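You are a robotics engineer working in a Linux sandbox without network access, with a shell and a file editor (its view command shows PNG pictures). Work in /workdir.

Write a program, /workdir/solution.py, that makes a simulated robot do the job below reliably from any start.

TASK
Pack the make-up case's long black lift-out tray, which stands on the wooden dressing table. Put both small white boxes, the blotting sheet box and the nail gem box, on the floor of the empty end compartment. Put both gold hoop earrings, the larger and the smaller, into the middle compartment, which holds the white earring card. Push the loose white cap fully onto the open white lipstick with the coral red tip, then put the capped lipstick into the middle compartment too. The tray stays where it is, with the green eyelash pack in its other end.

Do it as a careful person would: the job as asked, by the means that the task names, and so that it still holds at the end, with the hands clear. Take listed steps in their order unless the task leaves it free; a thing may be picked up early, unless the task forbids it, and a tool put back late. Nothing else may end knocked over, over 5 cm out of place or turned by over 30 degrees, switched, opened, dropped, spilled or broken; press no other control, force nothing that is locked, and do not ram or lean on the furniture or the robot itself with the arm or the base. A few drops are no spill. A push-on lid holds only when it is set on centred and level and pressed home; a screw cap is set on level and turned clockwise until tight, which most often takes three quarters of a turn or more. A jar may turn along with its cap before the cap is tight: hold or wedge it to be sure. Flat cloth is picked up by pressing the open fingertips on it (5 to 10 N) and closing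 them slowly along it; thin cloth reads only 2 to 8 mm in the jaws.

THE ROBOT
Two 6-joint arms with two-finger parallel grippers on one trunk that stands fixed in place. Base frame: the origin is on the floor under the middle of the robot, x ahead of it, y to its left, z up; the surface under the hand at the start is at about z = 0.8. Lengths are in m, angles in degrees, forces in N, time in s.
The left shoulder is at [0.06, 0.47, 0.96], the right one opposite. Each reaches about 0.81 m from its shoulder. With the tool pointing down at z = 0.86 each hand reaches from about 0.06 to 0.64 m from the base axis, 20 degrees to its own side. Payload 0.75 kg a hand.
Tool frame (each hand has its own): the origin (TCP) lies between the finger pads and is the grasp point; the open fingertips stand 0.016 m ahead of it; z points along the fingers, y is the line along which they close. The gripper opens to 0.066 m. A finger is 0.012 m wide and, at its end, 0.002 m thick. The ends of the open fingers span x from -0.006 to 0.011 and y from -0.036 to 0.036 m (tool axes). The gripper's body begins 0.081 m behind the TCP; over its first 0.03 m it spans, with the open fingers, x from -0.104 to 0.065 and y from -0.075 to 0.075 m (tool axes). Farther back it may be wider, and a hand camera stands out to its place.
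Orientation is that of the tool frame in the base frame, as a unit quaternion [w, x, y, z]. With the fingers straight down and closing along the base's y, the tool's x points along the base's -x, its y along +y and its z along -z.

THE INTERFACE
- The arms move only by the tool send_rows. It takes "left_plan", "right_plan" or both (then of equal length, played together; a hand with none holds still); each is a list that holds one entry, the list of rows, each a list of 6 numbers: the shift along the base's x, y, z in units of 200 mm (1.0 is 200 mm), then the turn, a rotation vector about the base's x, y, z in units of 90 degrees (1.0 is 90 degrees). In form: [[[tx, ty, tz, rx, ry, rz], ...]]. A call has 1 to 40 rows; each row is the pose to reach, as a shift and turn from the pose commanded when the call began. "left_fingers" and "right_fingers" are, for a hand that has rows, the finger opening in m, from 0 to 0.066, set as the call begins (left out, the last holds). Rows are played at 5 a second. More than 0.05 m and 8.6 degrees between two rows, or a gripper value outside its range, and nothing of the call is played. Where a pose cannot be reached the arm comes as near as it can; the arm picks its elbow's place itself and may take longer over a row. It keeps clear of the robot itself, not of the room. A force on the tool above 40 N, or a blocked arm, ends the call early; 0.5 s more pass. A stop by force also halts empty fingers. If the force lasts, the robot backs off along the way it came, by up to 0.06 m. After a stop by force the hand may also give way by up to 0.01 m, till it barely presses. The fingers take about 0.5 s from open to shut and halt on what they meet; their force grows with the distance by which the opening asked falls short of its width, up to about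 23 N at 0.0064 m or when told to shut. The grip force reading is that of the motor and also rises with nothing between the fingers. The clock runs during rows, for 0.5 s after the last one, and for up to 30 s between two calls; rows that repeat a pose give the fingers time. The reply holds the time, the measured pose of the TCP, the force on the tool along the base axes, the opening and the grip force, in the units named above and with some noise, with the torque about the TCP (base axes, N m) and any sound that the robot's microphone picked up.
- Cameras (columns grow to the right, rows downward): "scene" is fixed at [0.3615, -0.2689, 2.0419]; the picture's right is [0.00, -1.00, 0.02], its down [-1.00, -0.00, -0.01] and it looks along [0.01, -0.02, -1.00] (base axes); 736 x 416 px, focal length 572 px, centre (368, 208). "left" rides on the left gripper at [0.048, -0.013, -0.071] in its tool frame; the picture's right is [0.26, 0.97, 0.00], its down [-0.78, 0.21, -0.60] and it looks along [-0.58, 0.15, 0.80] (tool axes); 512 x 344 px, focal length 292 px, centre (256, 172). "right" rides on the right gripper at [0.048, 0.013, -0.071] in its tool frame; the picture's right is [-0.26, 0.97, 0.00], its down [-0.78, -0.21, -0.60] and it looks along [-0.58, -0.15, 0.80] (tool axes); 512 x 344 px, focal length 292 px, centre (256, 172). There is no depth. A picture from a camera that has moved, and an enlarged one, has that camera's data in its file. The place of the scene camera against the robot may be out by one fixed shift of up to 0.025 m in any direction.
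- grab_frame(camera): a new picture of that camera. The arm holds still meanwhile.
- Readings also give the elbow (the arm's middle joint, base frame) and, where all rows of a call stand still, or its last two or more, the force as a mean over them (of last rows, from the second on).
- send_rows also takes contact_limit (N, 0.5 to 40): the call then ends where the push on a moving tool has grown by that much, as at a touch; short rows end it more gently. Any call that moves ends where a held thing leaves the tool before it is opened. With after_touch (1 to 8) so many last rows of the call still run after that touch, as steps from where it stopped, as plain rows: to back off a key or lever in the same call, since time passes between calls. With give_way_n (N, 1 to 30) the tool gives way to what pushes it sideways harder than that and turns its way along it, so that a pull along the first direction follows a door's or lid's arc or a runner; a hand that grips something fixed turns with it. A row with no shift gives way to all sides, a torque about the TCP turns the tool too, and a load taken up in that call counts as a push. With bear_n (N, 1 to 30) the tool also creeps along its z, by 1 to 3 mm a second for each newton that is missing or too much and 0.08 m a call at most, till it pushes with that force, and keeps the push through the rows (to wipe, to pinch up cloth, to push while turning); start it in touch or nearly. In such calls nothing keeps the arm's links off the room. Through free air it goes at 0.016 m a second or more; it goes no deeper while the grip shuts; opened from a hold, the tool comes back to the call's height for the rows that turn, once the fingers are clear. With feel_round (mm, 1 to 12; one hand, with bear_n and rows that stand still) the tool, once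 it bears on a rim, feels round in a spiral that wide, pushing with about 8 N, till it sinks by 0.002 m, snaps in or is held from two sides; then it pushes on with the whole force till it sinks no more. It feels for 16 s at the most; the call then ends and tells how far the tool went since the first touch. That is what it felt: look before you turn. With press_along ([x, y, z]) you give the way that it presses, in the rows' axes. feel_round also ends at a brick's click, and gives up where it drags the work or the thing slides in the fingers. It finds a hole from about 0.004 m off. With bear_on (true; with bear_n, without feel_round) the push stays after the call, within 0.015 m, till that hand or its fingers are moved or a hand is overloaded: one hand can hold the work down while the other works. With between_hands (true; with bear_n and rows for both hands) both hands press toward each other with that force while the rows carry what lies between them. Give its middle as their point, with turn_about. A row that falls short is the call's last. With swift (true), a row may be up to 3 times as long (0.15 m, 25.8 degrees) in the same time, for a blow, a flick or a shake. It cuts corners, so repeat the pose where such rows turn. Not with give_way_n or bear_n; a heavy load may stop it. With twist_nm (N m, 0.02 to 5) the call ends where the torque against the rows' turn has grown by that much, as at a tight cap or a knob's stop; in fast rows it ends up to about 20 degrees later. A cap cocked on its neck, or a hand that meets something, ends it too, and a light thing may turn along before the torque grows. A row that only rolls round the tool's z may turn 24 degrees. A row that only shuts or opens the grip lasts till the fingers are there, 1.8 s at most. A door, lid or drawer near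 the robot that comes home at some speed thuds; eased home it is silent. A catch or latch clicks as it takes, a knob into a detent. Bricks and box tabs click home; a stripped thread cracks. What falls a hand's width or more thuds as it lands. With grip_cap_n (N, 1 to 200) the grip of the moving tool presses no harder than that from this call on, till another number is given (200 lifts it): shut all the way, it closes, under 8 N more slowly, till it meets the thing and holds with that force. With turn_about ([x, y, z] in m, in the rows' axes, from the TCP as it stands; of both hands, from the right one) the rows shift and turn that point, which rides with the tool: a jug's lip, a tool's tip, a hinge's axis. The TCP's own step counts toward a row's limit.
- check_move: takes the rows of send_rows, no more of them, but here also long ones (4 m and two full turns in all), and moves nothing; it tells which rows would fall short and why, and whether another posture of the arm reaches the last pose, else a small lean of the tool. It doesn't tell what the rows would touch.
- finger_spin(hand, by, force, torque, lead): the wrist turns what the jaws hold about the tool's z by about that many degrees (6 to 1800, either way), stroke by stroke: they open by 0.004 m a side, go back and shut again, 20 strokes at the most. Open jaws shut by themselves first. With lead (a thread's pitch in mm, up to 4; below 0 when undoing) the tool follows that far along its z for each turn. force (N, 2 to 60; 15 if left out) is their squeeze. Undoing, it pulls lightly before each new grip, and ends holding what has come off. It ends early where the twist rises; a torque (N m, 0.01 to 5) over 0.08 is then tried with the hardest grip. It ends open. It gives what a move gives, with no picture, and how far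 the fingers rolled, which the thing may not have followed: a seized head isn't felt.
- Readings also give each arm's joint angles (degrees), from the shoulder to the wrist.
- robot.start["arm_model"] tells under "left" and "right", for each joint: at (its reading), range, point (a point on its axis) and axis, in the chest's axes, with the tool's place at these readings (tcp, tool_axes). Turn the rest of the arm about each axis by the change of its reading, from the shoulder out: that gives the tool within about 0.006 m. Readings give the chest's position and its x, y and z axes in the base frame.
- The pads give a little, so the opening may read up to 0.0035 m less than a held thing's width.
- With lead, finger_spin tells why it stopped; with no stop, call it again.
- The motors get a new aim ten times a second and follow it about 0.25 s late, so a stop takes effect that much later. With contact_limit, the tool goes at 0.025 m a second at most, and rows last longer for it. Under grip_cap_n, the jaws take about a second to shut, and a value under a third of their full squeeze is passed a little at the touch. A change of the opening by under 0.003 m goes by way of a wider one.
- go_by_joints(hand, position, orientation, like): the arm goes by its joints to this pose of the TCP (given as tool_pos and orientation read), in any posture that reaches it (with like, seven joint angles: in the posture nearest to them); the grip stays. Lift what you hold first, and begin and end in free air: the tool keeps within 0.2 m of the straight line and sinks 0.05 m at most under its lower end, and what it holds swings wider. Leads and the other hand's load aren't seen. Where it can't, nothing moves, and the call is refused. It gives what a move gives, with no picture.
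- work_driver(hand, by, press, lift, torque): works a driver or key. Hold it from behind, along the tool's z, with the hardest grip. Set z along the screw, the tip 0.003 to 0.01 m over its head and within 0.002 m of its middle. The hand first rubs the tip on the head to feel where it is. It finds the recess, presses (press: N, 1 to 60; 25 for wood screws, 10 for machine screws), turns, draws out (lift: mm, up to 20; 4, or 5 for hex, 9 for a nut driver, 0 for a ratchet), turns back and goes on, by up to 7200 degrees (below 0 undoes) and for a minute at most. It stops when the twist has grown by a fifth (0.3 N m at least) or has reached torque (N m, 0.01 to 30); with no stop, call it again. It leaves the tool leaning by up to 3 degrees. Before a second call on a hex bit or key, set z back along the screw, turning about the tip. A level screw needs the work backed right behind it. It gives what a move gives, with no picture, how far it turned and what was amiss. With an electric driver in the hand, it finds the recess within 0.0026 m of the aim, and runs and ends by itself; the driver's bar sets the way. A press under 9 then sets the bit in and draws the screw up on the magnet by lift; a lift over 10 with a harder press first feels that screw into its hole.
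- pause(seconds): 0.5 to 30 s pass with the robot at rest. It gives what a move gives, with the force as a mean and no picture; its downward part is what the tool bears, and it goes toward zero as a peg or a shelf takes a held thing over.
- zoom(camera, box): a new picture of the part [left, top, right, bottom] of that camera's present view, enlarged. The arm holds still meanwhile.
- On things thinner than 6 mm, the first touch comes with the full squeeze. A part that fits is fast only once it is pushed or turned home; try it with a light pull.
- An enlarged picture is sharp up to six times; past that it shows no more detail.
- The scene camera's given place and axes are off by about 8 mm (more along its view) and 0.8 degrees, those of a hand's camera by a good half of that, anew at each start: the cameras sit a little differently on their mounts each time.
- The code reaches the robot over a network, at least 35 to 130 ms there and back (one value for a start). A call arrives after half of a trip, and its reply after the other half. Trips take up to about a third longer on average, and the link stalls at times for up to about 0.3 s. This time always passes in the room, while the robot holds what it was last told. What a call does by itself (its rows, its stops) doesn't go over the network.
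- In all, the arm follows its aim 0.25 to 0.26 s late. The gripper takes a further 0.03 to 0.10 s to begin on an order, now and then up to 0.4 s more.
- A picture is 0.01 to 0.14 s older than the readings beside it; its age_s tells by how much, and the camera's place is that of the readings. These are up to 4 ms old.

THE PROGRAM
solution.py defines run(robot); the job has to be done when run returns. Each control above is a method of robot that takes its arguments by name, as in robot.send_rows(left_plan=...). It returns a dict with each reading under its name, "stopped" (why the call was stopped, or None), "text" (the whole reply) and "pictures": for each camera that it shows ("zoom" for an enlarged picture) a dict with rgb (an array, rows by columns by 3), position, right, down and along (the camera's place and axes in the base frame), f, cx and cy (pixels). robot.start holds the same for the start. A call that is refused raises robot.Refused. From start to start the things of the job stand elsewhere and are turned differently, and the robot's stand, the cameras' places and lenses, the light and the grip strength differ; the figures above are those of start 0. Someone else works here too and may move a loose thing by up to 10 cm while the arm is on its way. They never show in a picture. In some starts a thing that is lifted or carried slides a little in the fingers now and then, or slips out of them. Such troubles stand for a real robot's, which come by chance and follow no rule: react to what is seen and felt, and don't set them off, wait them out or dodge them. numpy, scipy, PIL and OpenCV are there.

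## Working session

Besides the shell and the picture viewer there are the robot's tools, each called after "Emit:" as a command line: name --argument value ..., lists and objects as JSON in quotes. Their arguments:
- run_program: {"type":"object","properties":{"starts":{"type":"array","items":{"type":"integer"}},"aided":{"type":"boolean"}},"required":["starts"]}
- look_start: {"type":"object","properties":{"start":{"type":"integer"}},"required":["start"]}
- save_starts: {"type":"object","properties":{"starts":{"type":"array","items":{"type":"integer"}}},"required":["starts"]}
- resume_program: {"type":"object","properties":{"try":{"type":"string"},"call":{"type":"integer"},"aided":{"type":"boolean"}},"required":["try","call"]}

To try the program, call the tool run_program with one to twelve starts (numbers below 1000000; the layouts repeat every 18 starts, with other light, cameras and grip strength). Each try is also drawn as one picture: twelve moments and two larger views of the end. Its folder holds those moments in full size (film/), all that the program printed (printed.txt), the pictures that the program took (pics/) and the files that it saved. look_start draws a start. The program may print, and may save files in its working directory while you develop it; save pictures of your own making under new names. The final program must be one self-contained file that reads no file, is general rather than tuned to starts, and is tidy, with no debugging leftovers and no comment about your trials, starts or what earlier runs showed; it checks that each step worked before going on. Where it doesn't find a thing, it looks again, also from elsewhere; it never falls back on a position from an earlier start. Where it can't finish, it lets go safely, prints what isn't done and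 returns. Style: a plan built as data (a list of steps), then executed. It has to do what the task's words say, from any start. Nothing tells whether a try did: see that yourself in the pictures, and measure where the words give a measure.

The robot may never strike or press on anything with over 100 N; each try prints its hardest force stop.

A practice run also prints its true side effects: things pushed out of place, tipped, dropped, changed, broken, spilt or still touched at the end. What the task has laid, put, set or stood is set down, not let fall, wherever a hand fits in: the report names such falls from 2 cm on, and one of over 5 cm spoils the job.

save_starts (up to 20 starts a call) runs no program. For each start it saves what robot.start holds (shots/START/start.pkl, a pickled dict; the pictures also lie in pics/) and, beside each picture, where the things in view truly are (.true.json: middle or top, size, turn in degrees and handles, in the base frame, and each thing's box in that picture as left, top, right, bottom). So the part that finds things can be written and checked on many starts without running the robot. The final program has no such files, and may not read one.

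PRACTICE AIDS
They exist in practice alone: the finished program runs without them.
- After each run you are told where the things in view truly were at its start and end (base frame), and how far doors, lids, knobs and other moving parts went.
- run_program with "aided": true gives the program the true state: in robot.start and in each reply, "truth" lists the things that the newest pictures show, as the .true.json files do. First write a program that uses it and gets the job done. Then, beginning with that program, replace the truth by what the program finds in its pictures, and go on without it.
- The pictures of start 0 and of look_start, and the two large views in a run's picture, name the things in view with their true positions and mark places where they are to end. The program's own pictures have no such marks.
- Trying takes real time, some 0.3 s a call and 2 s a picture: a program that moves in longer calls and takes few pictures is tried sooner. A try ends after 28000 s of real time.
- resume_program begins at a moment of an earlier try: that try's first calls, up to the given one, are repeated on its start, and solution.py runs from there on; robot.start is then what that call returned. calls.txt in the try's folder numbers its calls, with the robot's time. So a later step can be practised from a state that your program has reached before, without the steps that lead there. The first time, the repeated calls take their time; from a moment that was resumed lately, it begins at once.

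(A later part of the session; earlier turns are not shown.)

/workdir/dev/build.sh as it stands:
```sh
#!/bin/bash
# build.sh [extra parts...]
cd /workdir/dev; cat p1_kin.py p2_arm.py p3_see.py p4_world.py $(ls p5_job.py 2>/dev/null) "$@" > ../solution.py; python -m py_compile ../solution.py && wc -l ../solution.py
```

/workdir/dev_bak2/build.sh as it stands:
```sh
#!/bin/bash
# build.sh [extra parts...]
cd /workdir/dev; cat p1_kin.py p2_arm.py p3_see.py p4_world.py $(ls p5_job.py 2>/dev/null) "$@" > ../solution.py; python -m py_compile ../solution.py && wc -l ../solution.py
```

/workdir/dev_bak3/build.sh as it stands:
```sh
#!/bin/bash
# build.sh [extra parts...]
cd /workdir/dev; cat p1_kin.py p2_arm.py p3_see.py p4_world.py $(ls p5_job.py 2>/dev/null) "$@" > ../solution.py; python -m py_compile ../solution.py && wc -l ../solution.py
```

```bash
cd /workdir/dev; ./build.sh; time python sim.py 'range(18)' '[0]' 0.0 2>&1 | tail -40
```

```text
1705 ../solution.py
0 0 OK t=250 cpu 6 ready r | r0 | r15 | r15 | r0 | r0
1 0 OK t=285 cpu 6 ready lr | l0 | l0 | l0 | r5 | r0
2 0 OK t=294 cpu 6 ready lr | l0 | l0 | l10 | r0 | r15
3 0 OK t=326 cpu 6 ready lr | l5 | l0 | l0 | r25 | r0 | While trying to put the capped lipstick into the middle compartment: the hand can't bring the lipstick to its place. | r20
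4 0 OK t=279 cpu 6 ready lr | l10 | l0 | l25 | r0 | r0
5 0 OK t=265 cpu 8 ready lr | l0 | l0 | l20 | r0 | r0
6 0 OK t=326 cpu 10 ready lr | l5 | r0 | l5 | r0 | l10 | r0 | r10
7 0 OK t=259 cpu 7 ready l | l0 | l0 | l5 | l20 | l0
8 0 OK t=269 cpu 5 ready lr | l5 | l0 | l30 | r0 | r0
9 0 OK t=327 cpu 7 ready lr | l5 | r0 | l5 | r0 | l0 | r0 | r0
10 0 OK t=286 cpu 6 ready lr | l0 | l0 | l10 | r0 | r25
11 0 OK t=276 cpu 6 ready lr | l0 | l0 | l20 | r0 | r0
12 0 OK t=295 cpu 6 ready lr | l0 | l0 | l15 | r15 | r0
13 0 OK t=288 cpu 7 ready lr | l0 | l0 | l15 | r0 | r0
14 0 OK t=276 cpu 6 ready lr | l0 | l0 | l10 | r5 | r10
15 0 OK t=280 cpu 6 ready lr | l5 | l0 | l25 | r5 | r0
16 0 OK t=325 cpu 7 ready lr | l5 | r0 | l5 | r0 | l5 | r0 | r10
17 0 OK t=289 cpu 6 ready lr | l10 | l5 | l30 | r0 | r0
real	1m57.901s
user	1m53.385s
sys	0m4.547s
```

```bash
cd /workdir/dev; ./build.sh hook.py hook2.py; (nohup python sim.py 'range(18)' '[1,2]' 0.09 > /tmp/sim_j.txt 2>&1 &) ; du -sh /workdir/runs; df -h /workdir | tail -1
```

```text
1828 ../solution.py
1.8G	/workdir/runs
/dev/vda        252G  3.4G   78G   5% /
```

Emit:
run_program --starts '[20,22,24,34,29,31,32,33,36,39,40,41]' --aided true

```text
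start 20: the program ran to its end; ended at 502 s after 324 calls; force stops 0; side effects: none; picture: runs/018_start20/film.png
truly, at the start (base frame, m): blotting sheet box middle [0.294, 0.343, 0.811], turned 87.0 degrees; lift-out tray card compartment top [0.34, 0.146, 0.803], turned -105.0 degrees; nail gem box middle [0.449, 0.287, 0.811], turned -118.0 degrees; hoop earring middle [0.536, -0.309, 0.802], turned 24.0 degrees; lift-out tray jewellery compartment top [0.31, 0.031, 0.803], turned -105.0 degrees; hoop earring middle [0.48, 0.169, 0.802], turned -111.0 degrees; lipstick middle [0.457, -0.236, 0.833], turned -107.0 degrees; lift-out tray middle [0.31, 0.031, 0.826], turned -105.0 degrees; false eyelash pack middle [0.28, -0.084, 0.812], turned -103.0 degrees; earring card middle [0.337, 0.024, 0.803], turned -91.0 degrees; make-up case left latch middle [0.532, -0.034, 1.267], turned to -0.0 degrees (shut 0.0, open 120.0); make-up case upper handle-side tray middle [0.672, 0.032, 1.045], slid to 0.0 (shut 0.0, open 0.115); make-up case handle lid middle [0.672, 0.068, 1.14], turned to -0.0 degrees (shut 0.0, open 92.0); bronzer compact lid middle [0.54, 0.3, 0.813], turned to -0.0 degrees (shut 0.0, open 120.0); make-up case plain lid middle [0.672, -0.129, 1.139], turned to -0.0 degrees (shut 0.0, open 92.0); bronzer compact middle [0.54, 0.3, 0.804], turned -90.0 degrees
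truly, at the end (base frame, m): blotting sheet box middle [0.381, 0.133, 0.814], turned 76.0 degrees; lift-out tray card compartment top [0.339, 0.146, 0.803], turned -104.0 degrees; nail gem box middle [0.321, 0.154, 0.814], turned 76.0 degrees; hoop earring middle [0.337, 0.017, 0.805], turned 62.0 degrees; lift-out tray jewellery compartment top [0.31, 0.031, 0.803], turned -104.0 degrees; hoop earring middle [0.341, 0.04, 0.808], turned -12.0 degrees; lipstick middle [0.266, 0.021, 0.836], turned -46.0 degrees; lipstick cap middle [0.266, 0.021, 0.853], turned -143.0 degrees; false eyelash pack middle [0.28, -0.084, 0.812], turned -102.0 degrees; lift-out tray middle [0.31, 0.031, 0.826], turned -104.0 degrees; earring card middle [0.337, 0.024, 0.803], turned -90.0 degrees
truly, parts that move: make-up case left latch turns from 0 (shut) to 120 (open) degrees: -0 at the start, -0 to -0 on the way, -0 at the end; make-up case upper handle-side tray slides from 0 (shut) to 115 (open) mm: 0 at the start, 0 to 0 on the way, 0 at the end; make-up case handle lid turns from 0 (shut) to 92 (open) degrees: -0 at the start, -0 to -0 on the way, -0 at the end; bronzer compact lid turns from 0 (shut) to 120 (open) degrees: -0 at the start, -0 to -0 on the way, -0 at the end; make-up case plain lid turns from 0 (shut) to 92 (open) degrees: -0 at the start, -0 to -0 on the way, -0 at the end
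While trying to push the cap onto the lipstick: the cap doesn't go down over the lipstick.
The tray is packed.

start 22: the program ran to its end; ended at 475 s after 320 calls; force stops 0; side effects: hoop was dropped, not set down; hoop earring was let fall 12 cm into its place; picture: runs/018_start22/film.png
truly, at the start (base frame, m): blotting sheet box middle [0.255, 0.349, 0.811], turned 119.0 degrees; lift-out tray card compartment top [0.345, 0.058, 0.803], turned -82.0 degrees; nail gem box middle [0.341, 0.223, 0.811], turned 12.0 degrees; hoop earring middle [0.466, -0.424, 0.802], turned 179.0 degrees; lift-out tray jewellery compartment top [0.362, -0.06, 0.803], turned -82.0 degrees; hoop earring middle [0.579, 0.069, 0.802], turned -163.0 degrees; lipstick middle [0.231, -0.251, 0.833], turned 147.0 degrees; make-up case left latch middle [0.532, -0.134, 1.267], turned to -0.0 degrees (shut 0.0, open 120.0); false eyelash pack middle [0.379, -0.178, 0.812], turned -80.0 degrees; lipstick cap middle [0.27, -0.3, 0.823], turned -90.0 degrees; lift-out tray middle [0.362, -0.06, 0.826], turned -82.0 degrees; earring card middle [0.39, -0.056, 0.803], turned -68.0 degrees; make-up case upper plain-side tray middle [0.672, -0.193, 1.045], slid to 0.0 (shut 0.0, open 0.115); make-up case plain lid middle [0.672, -0.229, 1.139], turned to -0.0 degrees (shut 0.0, open 92.0); bronzer compact lid middle [0.54, 0.2, 0.813], turned to -0.0 degrees (shut 0.0, open 120.0); bronzer compact middle [0.54, 0.2, 0.804], turned -90.0 degrees
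truly, at the end (base frame, m): blotting sheet box middle [0.324, 0.053, 0.814], turned 99.0 degrees; lift-out tray card compartment top [0.343, 0.058, 0.803], turned -81.0 degrees; nail gem box middle [0.386, 0.064, 0.814], turned -81.0 degrees; hoop earring middle [0.379, -0.055, 0.805], turned -37.0 degrees; lift-out tray jewellery compartment top [0.361, -0.06, 0.803], turned -81.0 degrees; hoop earring middle [0.361, -0.068, 0.808], turned -157.0 degrees; lipstick middle [0.322, -0.044, 0.836], turned 171.0 degrees; lipstick cap middle [0.322, -0.044, 0.853], turned -81.0 degrees; false eyelash pack middle [0.379, -0.178, 0.812], turned -80.0 degrees; lift-out tray middle [0.361, -0.06, 0.826], turned -81.0 degrees; earring card middle [0.389, -0.056, 0.803], turned -68.0 degrees
truly, parts that move: make-up case left latch turns from 0 (shut) to 120 (open) degrees: -0 at the start, -0 to -0 on the way, -0 at the end; make-up case upper plain-side tray slides from 0 (shut) to 115 (open) mm: 0 at the start, 0 to 0 on the way, 0 at the end; make-up case plain lid turns from 0 (shut) to 92 (open) degrees: -0 at the start, -0 to -0 on the way, -0 at the end; bronzer compact lid turns from 0 (shut) to 120 (open) degrees: -0 at the start, -0 to -0 on the way, -0 at the end; make-up case handle lid turns from 0 (shut) to 92 (open) degrees: -0 at the start, -0 to -0 on the way, -0 at the end; straightener arm turns from 0 (shut) to 7 (open) degrees: -0 at the start, -0 to -0 on the way, -0 at the end
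While trying to put the second box into the end compartment: the second box isn't seen where it was.
While trying to put the first hoop into the middle compartment: stopped in row 11 (right hand): the held thing left the tool; the commanded pose is now the measured one.
While trying to put the first hoop into the middle compartment: stopped in row 20 (right hand): the held thing left the tool; the commanded pose is now the measured one.
The tray is packed.

start 24: the program ran to its end; ended at 450 s after 316 calls; force stops 0; side effects: none; picture: runs/018_start24/film.png
truly, at the start (base frame, m): blotting sheet box middle [0.32, 0.193, 0.811], turned -85.0 degrees; lift-out tray card compartment top [0.297, -0.166, 0.803], turned 76.0 degrees; nail gem box middle [0.389, 0.304, 0.811], turned 1.0 degrees; hoop earring middle [0.572, -0.403, 0.802], turned -89.0 degrees; lift-out tray jewellery compartment top [0.326, -0.05, 0.803], turned 76.0 degrees; hoop earring middle [0.525, 0.088, 0.802], turned 171.0 degrees; lipstick middle [0.408, -0.293, 0.833], turned 37.0 degrees; lift-out tray middle [0.326, -0.05, 0.826], turned 76.0 degrees; false eyelash pack middle [0.355, 0.065, 0.812], turned 78.0 degrees; earring card middle [0.299, -0.043, 0.803], turned 90.0 degrees; lipstick cap middle [0.27, -0.3, 0.823], turned -90.0 degrees; make-up case left latch middle [0.532, -0.134, 1.267], turned to -0.0 degrees (shut 0.0, open 120.0); make-up case plain lid middle [0.672, -0.229, 1.139], turned to -0.0 degrees (shut 0.0, open 92.0); bronzer compact lid middle [0.54, 0.2, 0.813], turned to -0.0 degrees (shut 0.0, open 120.0); bronzer compact middle [0.54, 0.2, 0.804], turned -90.0 degrees; make-up case handle lid middle [0.672, -0.032, 1.14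], turned to -0.0 degrees (shut 0.0, open 92.0)
truly, at the end (base frame, m): blotting sheet box middle [0.339, -0.176, 0.814], turned -104.0 degrees; lift-out tray card compartment top [0.297, -0.165, 0.803], turned 76.0 degrees; nail gem box middle [0.278, -0.16, 0.814], turned -104.0 degrees; hoop earring middle [0.306, -0.033, 0.808], turned -27.0 degrees; lift-out tray jewellery compartment top [0.326, -0.05, 0.803], turned 76.0 degrees; hoop earring middle [0.299, -0.052, 0.805], turned 122.0 degrees; lipstick middle [0.358, -0.081, 0.836], turned -127.0 degrees; lipstick cap middle [0.358, -0.081, 0.853], turned -44.0 degrees; earring card middle [0.299, -0.043, 0.803], turned 90.0 degrees; lift-out tray middle [0.326, -0.05, 0.826], turned 76.0 degrees; false eyelash pack middle [0.355, 0.065, 0.812], turned 78.0 degrees
truly, parts that move: make-up case left latch turns from 0 (shut) to 120 (open) degrees: -0 at the start, -0 to -0 on the way, -0 at the end; make-up case plain lid turns from 0 (shut) to 92 (open) degrees: -0 at the start, -0 to -0 on the way, -0 at the end; bronzer compact lid turns from 0 (shut) to 120 (open) degrees: -0 at the start, -0 to -0 on the way, -0 at the end; make-up case handle lid turns from 0 (shut) to 92 (open) degrees: -0 at the start, -0 to -0 on the way, -0 at the end; straightener arm turns from 0 (shut) to 7 (open) degrees: -0 at the start, -0 to -0 on the way, -0 at the end
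The tray is packed.

start 34: the program ran to its end; ended at 512 s after 371 calls; force stops 0; side effects: hoop was dropped, not set down; hoop earring was let fall 7 cm into its place; picture: runs/018_start34/film.png
truly, at the start (base frame, m): blotting sheet box middle [0.347, 0.307, 0.811], turned -38.0 degrees; lift-out tray card compartment top [0.275, -0.186, 0.803], turned 91.0 degrees; nail gem box middle [0.36, 0.175, 0.811], turned -76.0 degrees; hoop earring middle [0.345, -0.318, 0.802], turned -78.0 degrees; lift-out tray jewellery compartment top [0.273, -0.067, 0.803], turned 91.0 degrees; hoop earring middle [0.452, 0.209, 0.802], turned 162.0 degrees; lipstick middle [0.401, -0.244, 0.833], turned 24.0 degrees; false eyelash pack middle [0.271, 0.052, 0.812], turned 93.0 degrees; lipstick cap middle [0.27, -0.3, 0.823], turned -90.0 degrees; make-up case left latch middle [0.532, -0.134, 1.267], turned to -0.0 degrees (shut 0.0, open 120.0); lift-out tray middle [0.273, -0.067, 0.826], turned 91.0 degrees; earring card middle [0.245, -0.068, 0.803], turned 105.0 degrees; make-up case plain lid middle [0.672, -0.229, 1.139], turned to -0.0 degrees (shut 0.0, open 92.0); make-up case handle lid middle [0.672, -0.032, 1.14], turned to -0.0 degrees (shut 0.0, open 92.0); bronzer compact lid middle [0.54, 0.2, 0.813], turned to -0.0 degrees (shut 0.0, open 120.0); bronzer compact middle [0.54, 0.2, 0.804], turned -90.0 degrees
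truly, at the end (base frame, m): blotting sheet box middle [0.318, -0.185, 0.814], turned -89.0 degrees; lift-out tray card compartment top [0.275, -0.186, 0.803], turned 91.0 degrees; nail gem box middle [0.256, -0.186, 0.814], turned -89.0 degrees; hoop earring middle [0.249, -0.054, 0.805], turned -14.0 degrees; lift-out tray jewellery compartment top [0.273, -0.067, 0.803], turned 91.0 degrees; hoop earring middle [0.251, -0.08, 0.808], turned 167.0 degrees; lipstick middle [0.31, -0.09, 0.836], turned -94.0 degrees; lipstick cap middle [0.31, -0.09, 0.853], turned -90.0 degrees; earring card middle [0.245, -0.068, 0.803], turned 105.0 degrees; lift-out tray middle [0.273, -0.067, 0.826], turned 91.0 degrees; false eyelash pack middle [0.271, 0.052, 0.812], turned 93.0 degrees
truly, parts that move: make-up case left latch turns from 0 (shut) to 120 (open) degrees: -0 at the start, -0 to -0 on the way, -0 at the end; make-up case plain lid turns from 0 (shut) to 92 (open) degrees: -0 at the start, -0 to -0 on the way, -0 at the end; make-up case handle lid turns from 0 (shut) to 92 (open) degrees: -0 at the start, -0 to -0 on the way, -0 at the end; bronzer compact lid turns from 0 (shut) to 120 (open) degrees: -0 at the start, -0 to -0 on the way, -0 at the end; make-up case handle turns from 0 (shut) to 88 (open) degrees: 0 at the start, 0 to 0 on the way, 0 at the end
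While trying to put the first hoop into the middle compartment: the first hoop isn't in the hand.
While trying to push the cap onto the lipstick: the cap doesn't go down over the lipstick.
The tray is packed.

start 29: the program ran to its end; ended at 365 s after 248 calls; force stops 0; side effects: none; picture: runs/018_start29/film.png
truly, at the start (base frame, m): blotting sheet box middle [0.448, 0.368, 0.811], turned -52.0 degrees; lift-out tray card compartment top [0.409, 0.082, 0.803], turned -102.0 degrees; nail gem box middle [0.458, 0.241, 0.811], turned 177.0 degrees; hoop earring middle [0.489, -0.292, 0.802], turned -10.0 degrees; lift-out tray jewellery compartment top [0.385, -0.035, 0.803], turned -102.0 degrees; hoop earring middle [0.591, 0.123, 0.802], turned -165.0 degrees; lipstick middle [0.387, -0.388, 0.833], turned -147.0 degrees; lipstick cap middle [0.32, -0.25, 0.823], turned -90.0 degrees; false eyelash pack middle [0.361, -0.152, 0.812], turned -100.0 degrees; lift-out tray middle [0.385, -0.035, 0.826], turned -102.0 degrees; earring card middle [0.412, -0.041, 0.803], turned -88.0 degrees; make-up case left latch middle [0.582, -0.084, 1.267], turned to -0.0 degrees (shut 0.0, open 120.0); eyeshadow palette lid middle [0.656, -0.142, 1.052], turned to -0.0 degrees (shut 0.0, open 120.0); make-up case plain lid middle [0.722, -0.179, 1.139], turned to -0.0 degrees (shut 0.0, open 92.0); make-up case handle lid middle [0.722, 0.018, 1.14], turned to -0.0 degrees (shut 0.0, open 92.0)
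truly, at the end (base frame, m): blotting sheet box middle [0.389, 0.085, 0.814], turned -102.0 degrees; lift-out tray card compartment top [0.409, 0.082, 0.803], turned -101.0 degrees; nail gem box middle [0.45, 0.073, 0.814], turned 79.0 degrees; hoop earring middle [0.413, -0.033, 0.808], turned -26.0 degrees; lift-out tray jewellery compartment top [0.385, -0.035, 0.803], turned -101.0 degrees; hoop earring middle [0.411, -0.052, 0.805], turned -149.0 degrees; lipstick middle [0.352, -0.055, 0.836], turned -112.0 degrees; lipstick cap middle [0.352, -0.055, 0.853], turned -85.0 degrees; false eyelash pack middle [0.361, -0.152, 0.812], turned -99.0 degrees; lift-out tray middle [0.385, -0.035, 0.826], turned -101.0 degrees; earring card middle [0.413, -0.04, 0.803], turned -88.0 degrees
truly, parts that move: make-up case left latch turns from 0 (shut) to 120 (open) degrees: -0 at the start, -0 to -0 on the way, -0 at the end; eyeshadow palette lid turns from 0 (shut) to 120 (open) degrees: -0 at the start, -0 to -0 on the way, -0 at the end; make-up case plain lid turns from 0 (shut) to 92 (open) degrees: -0 at the start, -0 to -0 on the way, -0 at the end; make-up case handle lid turns from 0 (shut) to 92 (open) degrees: -0 at the start, -0 to -0 on the way, -0 at the end; bronzer compact lid turns from 0 (shut) to 120 (open) degrees: -0 at the start, -0 to -0 on the way, -0 at the end; straightener arm turns from 0 (shut) to 7 (open) degrees: -0 at the start, -0 to -0 on the way, -0 at the end
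The tray is packed.

start 31: the program ran to its end; ended at 402 s after 278 calls; force stops 0; side effects: none; picture: runs/018_start31/film.png
truly, at the start (base frame, m): blotting sheet box middle [0.319, 0.188, 0.811], turned -11.0 degrees; lift-out tray card compartment top [0.35, 0.039, 0.803], turned -91.0 degrees; nail gem box middle [0.427, 0.18, 0.811], turned -178.0 degrees; hoop earring middle [0.614, -0.471, 0.802], turned -24.0 degrees; lift-out tray jewellery compartment top [0.347, -0.08, 0.803], turned -91.0 degrees; hoop earring middle [0.498, 0.017, 0.802], turned -12.0 degrees; lipstick middle [0.35, -0.501, 0.833], turned 129.0 degrees; lift-out tray middle [0.347, -0.08, 0.826], turned -91.0 degrees; earring card middle [0.375, -0.081, 0.803], turned -77.0 degrees; lipstick cap middle [0.32, -0.35, 0.823], turned -90.0 degrees; false eyelash pack middle [0.344, -0.199, 0.812], turned -89.0 degrees; make-up case left latch middle [0.582, -0.184, 1.267], turned to -0.0 degrees (shut 0.0, open 120.0); bronzer compact lid middle [0.59, 0.15, 0.813], turned to -0.0 degrees (shut 0.0, open 120.0); bronzer compact middle [0.59, 0.15, 0.804], turned -90.0 degrees; make-up case plain lid middle [0.722, -0.279, 1.139], turned to -0.0 degrees (shut 0.0, open 92.0); make-up case upper plain-side tray middle [0.722, -0.243, 1.045], slid to 0.0 (shut 0.0, open 0.115)
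truly, at the end (base frame, m): blotting sheet box middle [0.391, 0.041, 0.814], turned -91.0 degrees; lift-out tray card compartment top [0.347, 0.04, 0.803], turned -91.0 degrees; nail gem box middle [0.326, 0.039, 0.814], turned 89.0 degrees; hoop earring middle [0.369, -0.094, 0.808], turned 16.0 degrees; lift-out tray jewellery compartment top [0.345, -0.079, 0.803], turned -91.0 degrees; hoop earring middle [0.37, -0.072, 0.805], turned -17.0 degrees; lipstick middle [0.308, -0.104, 0.836], turned -174.0 degrees; lipstick cap middle [0.308, -0.104, 0.853], turned -64.0 degrees; false eyelash pack middle [0.343, -0.198, 0.812], turned -89.0 degrees; lift-out tray middle [0.345, -0.079, 0.826], turned -91.0 degrees; earring card middle [0.373, -0.08, 0.803], turned -77.0 degrees
truly, parts that move: make-up case left latch turns from 0 (shut) to 120 (open) degrees: -0 at the start, -0 to -0 on the way, -0 at the end; bronzer compact lid turns from 0 (shut) to 120 (open) degrees: -0 at the start, -0 to -0 on the way, -0 at the end; make-up case plain lid turns from 0 (shut) to 92 (open) degrees: -0 at the start, -0 to -0 on the way, -0 at the end; make-up case upper plain-side tray slides from 0 (shut) to 115 (open) mm: 0 at the start, 0 to 0 on the way, 0 at the end; make-up case handle lid turns from 0 (shut) to 92 (open) degrees: -0 at the start, -0 to -0 on the way, -0 at the end
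While trying to put the first box into the end compartment: the first box isn't seen where it was.
The tray is packed.

start 32: the program ran to its end; ended at 419 s after 277 calls; force stops 0; side effects: none; picture: runs/018_start32/film.png
truly, at the start (base frame, m): blotting sheet box middle [0.343, 0.249, 0.811], turned 16.0 degrees; lift-out tray card compartment top [0.372, 0.075, 0.803], turned -90.0 degrees; nail gem box middle [0.478, 0.302, 0.811], turned -141.0 degrees; hoop earring middle [0.48, -0.321, 0.802], turned -104.0 degrees; lift-out tray jewellery compartment top [0.371, -0.044, 0.803], turned -90.0 degrees; hoop earring middle [0.527, 0.125, 0.802], turned 92.0 degrees; lipstick middle [0.473, -0.265, 0.833], turned -73.0 degrees; lipstick cap middle [0.32, -0.25, 0.823], turned -90.0 degrees; false eyelash pack middle [0.37, -0.163, 0.812], turned -88.0 degrees; lift-out tray middle [0.371, -0.044, 0.826], turned -90.0 degrees; earring card middle [0.399, -0.044, 0.803], turned -76.0 degrees; make-up case left latch middle [0.582, -0.084, 1.267], turned to -0.0 degrees (shut 0.0, open 120.0); eyeshadow palette lid middle [0.656, -0.142, 1.052], turned to -0.0 degrees (shut 0.0, open 120.0); make-up case plain lid middle [0.722, -0.179, 1.139], turned to -0.0 degrees (shut 0.0, open 92.0); bronzer compact lid middle [0.59, 0.25, 0.813], turned to -0.0 degrees (shut 0.0, open 120.0); bronzer compact middle [0.59, 0.25, 0.804], turned -90.0 degrees
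truly, at the end (base frame, m): blotting sheet box middle [0.413, 0.076, 0.814], turned -90.0 degrees; lift-out tray card compartment top [0.369, 0.075, 0.803], turned -90.0 degrees; nail gem box middle [0.349, 0.076, 0.814], turned 90.0 degrees; hoop earring middle [0.395, -0.057, 0.808], turned -136.0 degrees; lift-out tray jewellery compartment top [0.369, -0.044, 0.803], turned -90.0 degrees; hoop earring middle [0.396, -0.033, 0.805], turned 121.0 degrees; lipstick middle [0.341, -0.069, 0.836], turned 61.0 degrees; lipstick cap middle [0.341, -0.069, 0.853], turned 29.0 degrees; false eyelash pack middle [0.369, -0.162, 0.812], turned -88.0 degrees; lift-out tray middle [0.369, -0.044, 0.826], turned -90.0 degrees; earring card middle [0.397, -0.043, 0.803], turned -76.0 degrees
truly, parts that move: make-up case left latch turns from 0 (shut) to 120 (open) degrees: -0 at the start, -0 to -0 on the way, -0 at the end; eyeshadow palette lid turns from 0 (shut) to 120 (open) degrees: -0 at the start, -0 to -0 on the way, -0 at the end; make-up case plain lid turns from 0 (shut) to 92 (open) degrees: -0 at the start, -0 to -0 on the way, -0 at the end; bronzer compact lid turns from 0 (shut) to 120 (open) degrees: -0 at the start, -0 to -0 on the way, -0 at the end; make-up case handle lid turns from 0 (shut) to 92 (open) degrees: -0 at the start, -0 to -0 on the way, -0 at the end
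The tray is packed.

start 33: the program ran to its end; ended at 711 s after 385 calls; force stops 0; side effects: none; picture: runs/018_start33/film.png
truly, at the start (base frame, m): blotting sheet box middle [0.259, 0.327, 0.811], turned -45.0 degrees; lift-out tray card compartment top [0.346, 0.155, 0.803], turned -103.0 degrees; nail gem box middle [0.419, 0.297, 0.811], turned -25.0 degrees; hoop earring middle [0.548, -0.359, 0.802], turned 146.0 degrees; lift-out tray jewellery compartment top [0.319, 0.039, 0.803], turned -103.0 degrees; hoop earring middle [0.564, 0.066, 0.802], turned -104.0 degrees; lipstick middle [0.326, -0.383, 0.833], turned 1.0 degrees; lift-out tray middle [0.319, 0.039, 0.826], turned -103.0 degrees; earring card middle [0.346, 0.033, 0.803], turned -89.0 degrees; make-up case upper plain-side tray middle [0.672, -0.193, 1.045], slid to 0.0 (shut 0.0, open 0.115); make-up case plain lid middle [0.672, -0.229, 1.139], turned to -0.0 degrees (shut 0.0, open 92.0); lipstick cap middle [0.27, -0.3, 0.823], turned -90.0 degrees; false eyelash pack middle [0.292, -0.077, 0.812], turned -101.0 degrees; make-up case left latch middle [0.532, -0.134, 1.267], turned to -0.0 degrees (shut 0.0, open 120.0); bronzer compact lid middle [0.54, 0.2, 0.813], turned to -0.0 degrees (shut 0.0, open 120.0); bronzer compact middle [0.54, 0.2, 0.804], turned -90.0 degrees
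truly, at the end (base frame, m): blotting sheet box middle [0.259, 0.327, 0.811], turned -45.0 degrees; lift-out tray card compartment top [0.346, 0.155, 0.803], turned -103.0 degrees; nail gem box middle [0.419, 0.297, 0.811], turned -25.0 degrees; hoop earring middle [0.548, -0.359, 0.802], turned 146.0 degrees; lift-out tray jewellery compartment top [0.319, 0.039, 0.803], turned -103.0 degrees; hoop earring middle [0.564, 0.066, 0.802], turned -104.0 degrees; lipstick middle [0.326, -0.383, 0.833], turned 1.0 degrees; lipstick cap middle [0.27, -0.3, 0.823], turned -90.0 degrees; false eyelash pack middle [0.292, -0.077, 0.812], turned -101.0 degrees; lift-out tray middle [0.319, 0.039, 0.826], turned -103.0 degrees; earring card middle [0.346, 0.033, 0.803], turned -89.0 degrees
truly, parts that move: make-up case upper plain-side tray slides from 0 (shut) to 115 (open) mm: 0 at the start, 0 to 0 on the way, 0 at the end; make-up case plain lid turns from 0 (shut) to 92 (open) degrees: -0 at the start, -0 to -0 on the way, -0 at the end; make-up case left latch turns from 0 (shut) to 120 (open) degrees: -0 at the start, -0 to -0 on the way, -0 at the end; bronzer compact lid turns from 0 (shut) to 120 (open) degrees: -0 at the start, -0 to -0 on the way, -0 at the end; make-up case handle lid turns from 0 (shut) to 92 (open) degrees: -0 at the start, -0 to -0 on the way, -0 at the end
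While trying to put the first box into the end compartment: the first box can't be found.
While trying to put the first box into the end compartment: no hand can take the first box to its place.
While trying to put the first box into the end compartment: the first box can't be found.
While trying to put the first box into the end compartment: the first box can't be found.
While trying to put the first box into the end compartment: the first box can't be found.
Not done: put the first box into the end compartment; push the first box aside; put the second box into the end compartment; put the first hoop into the middle compartment; put the second hoop into the middle compartment; push the cap onto the lipstick; put the capped lipstick into the middle compartment

start 36: the program ran to its end; ended at 441 s after 298 calls; force stops 0; side effects: none; picture: runs/018_start36/film.png
truly, at the start (base frame, m): blotting sheet box middle [0.338, -0.121, 0.811], turned -26.0 degrees; lift-out tray card compartment top [0.346, -0.497, 0.803], turned 96.0 degrees; nail gem box middle [0.465, -0.012, 0.811], turned -116.0 degrees; hoop earring middle [0.447, -0.719, 0.802], turned 176.0 degrees; lift-out tray jewellery compartment top [0.334, -0.379, 0.803], turned 96.0 degrees; hoop earring middle [0.614, -0.264, 0.802], turned 33.0 degrees; lipstick middle [0.395, -0.719, 0.833], turned -56.0 degrees; hair straightener cord middle [0.63, 0.556, 0.809]; hair straightener plug middle [0.65, 0.688, 0.95], turned 0.0 degrees; hair straightener middle [0.579, 0.261, 0.822], turned -90.0 degrees; lift-out tray middle [0.334, -0.379, 0.826], turned 96.0 degrees; false eyelash pack middle [0.322, -0.261, 0.812], turned 98.0 degrees; straightener arm middle [0.585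, 0.244, 0.848], turned to -0.0 degrees (shut 0.0, open 7.0); earring card middle [0.306, -0.382, 0.803], turned 110.0 degrees; heat mat middle [0.585, 0.26, 0.802], turned -90.0 degrees; make-up case left latch middle [0.582, -0.484, 1.267], turned to -0.0 degrees (shut 0.0, open 120.0)
truly, at the end (base frame, m): blotting sheet box middle [0.323, -0.498, 0.814], turned -85.0 degrees; lift-out tray card compartment top [0.344, -0.498, 0.803], turned 96.0 degrees; nail gem box middle [0.387, -0.493, 0.814], turned 96.0 degrees; hoop earring middle [0.31, -0.391, 0.805], turned -106.0 degrees; lift-out tray jewellery compartment top [0.333, -0.38, 0.803], turned 96.0 degrees; hoop earring middle [0.307, -0.368, 0.808], turned 26.0 degrees; lipstick middle [0.373, -0.398, 0.836], turned -20.0 degrees; false eyelash pack middle [0.321, -0.262, 0.812], turned 97.0 degrees; earring card middle [0.305, -0.382, 0.803], turned 109.0 degrees; lift-out tray middle [0.333, -0.38, 0.826], turned 96.0 degrees; lipstick cap middle [0.373, -0.398, 0.853], turned -54.0 degrees
truly, parts that move: straightener arm turns from 0 (shut) to 7 (open) degrees: -0 at the start, -0 to -0 on the way, -0 at the end; make-up case left latch turns from 0 (shut) to 120 (open) degrees: -0 at the start, -0 to -0 on the way, -0 at the end; bronzer compact lid turns from 0 (shut) to 120 (open) degrees: -0 at the start, -0 to -0 on the way, -0 at the end; make-up case upper handle-side tray slides from 0 (shut) to 115 (open) mm: 0 at the start, 0 to 0 on the way, 0 at the end; make-up case handle lid turns from 0 (shut) to 92 (open) degrees: -0 at the start, -0 to -0 on the way, -0 at the end; make-up case plain lid turns from 0 (shut) to 92 (open) degrees: -0 at the start, -0 to -0 on the way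, -0 at the end
While trying to put the second hoop into the middle compartment: stopped in row 8 (right hand): the held thing left the tool; the commanded pose is now the measured one.
While trying to put the second hoop into the middle compartment: stopped in row 8 (right hand): the held thing left the tool; the commanded pose is now the measured one.
The tray is packed.

start 39: the program ran to its end; ended at 477 s after 318 calls; force stops 0; side effects: hoop was dropped, not set down; hoop earring was let fall 14 cm into its place; picture: runs/018_start39/film.png
truly, at the start (base frame, m): blotting sheet box middle [0.307, 0.357, 0.811], turned 18.0 degrees; lift-out tray card compartment top [0.331, -0.017, 0.803], turned 74.0 degrees; nail gem box middle [0.445, 0.397, 0.811], turned 150.0 degrees; hoop earring middle [0.633, -0.241, 0.802], turned 17.0 degrees; lift-out tray jewellery compartment top [0.363, 0.098, 0.803], turned 74.0 degrees; hoop earring middle [0.582, 0.266, 0.802], turned -95.0 degrees; lipstick middle [0.407, -0.278, 0.833], turned -69.0 degrees; lipstick cap middle [0.32, -0.15, 0.823], turned -90.0 degrees; lift-out tray middle [0.363, 0.098, 0.826], turned 74.0 degrees; false eyelash pack middle [0.395, 0.213, 0.812], turned 76.0 degrees; earring card middle [0.336, 0.105, 0.803], turned 88.0 degrees; make-up case left latch middle [0.582, 0.016, 1.267], turned to -0.0 degrees (shut 0.0, open 120.0); make-up case handle lid middle [0.722, 0.118, 1.14], turned to -0.0 degrees (shut 0.0, open 92.0); bronzer compact lid middle [0.59, 0.35, 0.813], turned to -0.0 degrees (shut 0.0, open 120.0); bronzer compact middle [0.59, 0.35, 0.804], turned -90.0 degrees
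truly, at the end (base frame, m): blotting sheet box middle [0.372, -0.026, 0.814], turned -105.0 degrees; lift-out tray card compartment top [0.331, -0.017, 0.803], turned 74.0 degrees; nail gem box middle [0.312, -0.01, 0.814], turned 74.0 degrees; hoop earring middle [0.365, 0.108, 0.807], turned 59.0 degrees; lift-out tray jewellery compartment top [0.363, 0.098, 0.803], turned 74.0 degrees; hoop earring middle [0.335, 0.111, 0.805], turned 17.0 degrees; lipstick middle [0.393, 0.066, 0.836], turned -68.0 degrees; earring card middle [0.336, 0.105, 0.803], turned 88.0 degrees; lift-out tray middle [0.363, 0.098, 0.826], turned 74.0 degrees; lipstick cap middle [0.393, 0.066, 0.853], turned -103.0 degrees; false eyelash pack middle [0.395, 0.213, 0.812], turned 76.0 degrees
truly, parts that move: make-up case left latch turns from 0 (shut) to 120 (open) degrees: -0 at the start, -0 to -0 on the way, -0 at the end; make-up case handle lid turns from 0 (shut) to 92 (open) degrees: -0 at the start, -0 to -0 on the way, -0 at the end; bronzer compact lid turns from 0 (shut) to 120 (open) degrees: -0 at the start, -0 to -0 on the way, -0 at the end; make-up case upper plain-side tray slides from 0 (shut) to 115 (open) mm: 0 at the start, 0 to 0 on the way, 0 at the end; make-up case plain lid turns from 0 (shut) to 92 (open) degrees: -0 at the start, -0 to -0 on the way, -0 at the end
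While trying to put the first hoop into the middle compartment: the first hoop isn't seen where it was.
While trying to put the first hoop into the middle compartment: stopped in row 26 (left hand): the held thing left the tool; the commanded pose is now the measured one.
While trying to put the capped lipstick into the middle compartment: the hand can't bring the lipstick to its place.
The tray is packed.

start 40: the program ran to its end; ended at 449 s after 303 calls; force stops 0; side effects: none; picture: runs/018_start40/film.png
truly, at the start (base frame, m): blotting sheet box middle [0.255, 0.349, 0.811], turned 119.0 degrees; nail gem box middle [0.341, 0.223, 0.811], turned 12.0 degrees; hoop earring middle [0.466, -0.424, 0.802], turned 179.0 degrees; lift-out tray jewellery compartment top [0.362, -0.06, 0.803], turned -82.0 degrees; hoop earring middle [0.579, 0.069, 0.802], turned -163.0 degrees; lipstick middle [0.231, -0.251, 0.833], turned 147.0 degrees; false eyelash pack middle [0.379, -0.178, 0.812], turned -80.0 degrees; lipstick cap middle [0.27, -0.3, 0.823], turned -90.0 degrees; lift-out tray middle [0.362, -0.06, 0.826], turned -82.0 degrees; earring card middle [0.39, -0.056, 0.803], turned -68.0 degrees; eyeshadow palette lid middle [0.606, -0.192, 1.052], turned to -0.0 degrees (shut 0.0, open 120.0); bronzer compact lid middle [0.54, 0.2, 0.813], turned to -0.0 degrees (shut 0.0, open 120.0); bronzer compact middle [0.54, 0.2, 0.804], turned -90.0 degrees; make-up case left latch middle [0.532, -0.134, 1.267], turned to -0.0 degrees (shut 0.0, open 120.0); make-up case handle lid middle [0.672, -0.032, 1.14], turned to -0.0 degrees (shut 0.0, open 92.0); brow gel cap middle [0.63, 0.191, 0.808], turned 90.0 degrees
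truly, at the end (base frame, m): blotting sheet box middle [0.386, 0.066, 0.814], turned 99.0 degrees; lift-out tray card compartment top [0.344, 0.058, 0.803], turned -82.0 degrees; nail gem box middle [0.323, 0.054, 0.814], turned -82.0 degrees; hoop earring middle [0.364, -0.07, 0.808], turned -111.0 degrees; lift-out tray jewellery compartment top [0.362, -0.06, 0.803], turned -82.0 degrees; hoop earring middle [0.385, -0.061, 0.805], turned -157.0 degrees; lipstick middle [0.322, -0.04, 0.836], turned -174.0 degrees; lipstick cap middle [0.322, -0.04, 0.853], turned -80.0 degrees; false eyelash pack middle [0.379, -0.178, 0.812], turned -80.0 degrees; lift-out tray middle [0.362, -0.06, 0.826], turned -82.0 degrees; earring card middle [0.39, -0.056, 0.803], turned -68.0 degrees
truly, parts that move: eyeshadow palette lid turns from 0 (shut) to 120 (open) degrees: -0 at the start, -0 to -0 on the way, -0 at the end; bronzer compact lid turns from 0 (shut) to 120 (open) degrees: -0 at the start, -0 to -0 on the way, -0 at the end; make-up case left latch turns from 0 (shut) to 120 (open) degrees: -0 at the start, -0 to -0 on the way, -0 at the end; make-up case handle lid turns from 0 (shut) to 92 (open) degrees: -0 at the start, -0 to -0 on the way, -0 at the end; make-up case plain lid turns from 0 (shut) to 92 (open) degrees: -0 at the start, -0 to -0 on the way, -0 at the end; straightener arm turns from 0 (shut) to 7 (open) degrees: -0 at the start, -0 to -0 on the way, -0 at the end
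While trying to put the second hoop into the middle compartment: stopped in row 6 (right hand): the held thing left the tool; the commanded pose is now the measured one.
The tray is packed.

start 41: the program ran to its end; ended at 403 s after 272 calls; force stops 0; side effects: none; picture: runs/018_start41/film.png
truly, at the start (base frame, m): blotting sheet box middle [0.306, 0.246, 0.811], turned 115.0 degrees; lift-out tray card compartment top [0.35, 0.019, 0.803], turned -90.0 degrees; nail gem box middle [0.388, 0.141, 0.811], turned 106.0 degrees; hoop earring middle [0.443, -0.516, 0.802], turned -104.0 degrees; lift-out tray jewellery compartment top [0.35, -0.1, 0.803], turned -90.0 degrees; hoop earring middle [0.477, 0.06, 0.802], turned 86.0 degrees; lipstick middle [0.298, -0.389, 0.833], turned 104.0 degrees; make-up case plain lid middle [0.672, -0.279, 1.139], turned to -0.0 degrees (shut 0.0, open 92.0); lift-out tray middle [0.35, -0.1, 0.826], turned -90.0 degrees; lipstick cap middle [0.27, -0.35, 0.823], turned -90.0 degrees; make-up case left latch middle [0.532, -0.184, 1.267], turned to -0.0 degrees (shut 0.0, open 120.0); earring card middle [0.378, -0.1, 0.803], turned -76.0 degrees; false eyelash pack middle [0.35, -0.219, 0.812], turned -88.0 degrees; make-up case middle [0.672, -0.182, 0.965], turned 0.0 degrees; bronzer compact lid middle [0.54, 0.15, 0.813], turned to -0.0 degrees (shut 0.0, open 120.0); bronzer compact middle [0.54, 0.15, 0.804], turned -90.0 degrees
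truly, at the end (base frame, m): blotting sheet box middle [0.392, 0.021, 0.814], turned 90.0 degrees; lift-out tray card compartment top [0.349, 0.019, 0.803], turned -90.0 degrees; nail gem box middle [0.329, 0.021, 0.814], turned 91.0 degrees; hoop earring middle [0.378, -0.111, 0.805], turned -29.0 degrees; lift-out tray jewellery compartment top [0.349, -0.1, 0.803], turned -90.0 degrees; hoop earring middle [0.373, -0.082, 0.808], turned 166.0 degrees; lipstick middle [0.312, -0.122, 0.836], turned 148.0 degrees; lipstick cap middle [0.312, -0.122, 0.853], turned -60.0 degrees; false eyelash pack middle [0.35, -0.219, 0.812], turned -88.0 degrees; lift-out tray middle [0.349, -0.1, 0.826], turned -90.0 degrees; earring card middle [0.378, -0.1, 0.803], turned -76.0 degrees
truly, parts that move: make-up case plain lid turns from 0 (shut) to 92 (open) degrees: -0 at the start, -0 to -0 on the way, -0 at the end; make-up case left latch turns from 0 (shut) to 120 (open) degrees: -0 at the start, -0 to -0 on the way, -0 at the end; bronzer compact lid turns from 0 (shut) to 120 (open) degrees: -0 at the start, -0 to -0 on the way, -0 at the end; make-up case handle lid turns from 0 (shut) to 92 (open) degrees: -0 at the start, -0 to -0 on the way, -0 at the end; make-up case handle turns from 0 (shut) to 88 (open) degrees: 0 at the start, 0 to 0 on the way, 0 at the end
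While trying to put the first hoop into the middle compartment: the first hoop isn't seen where it was.
The tray is packed.
```

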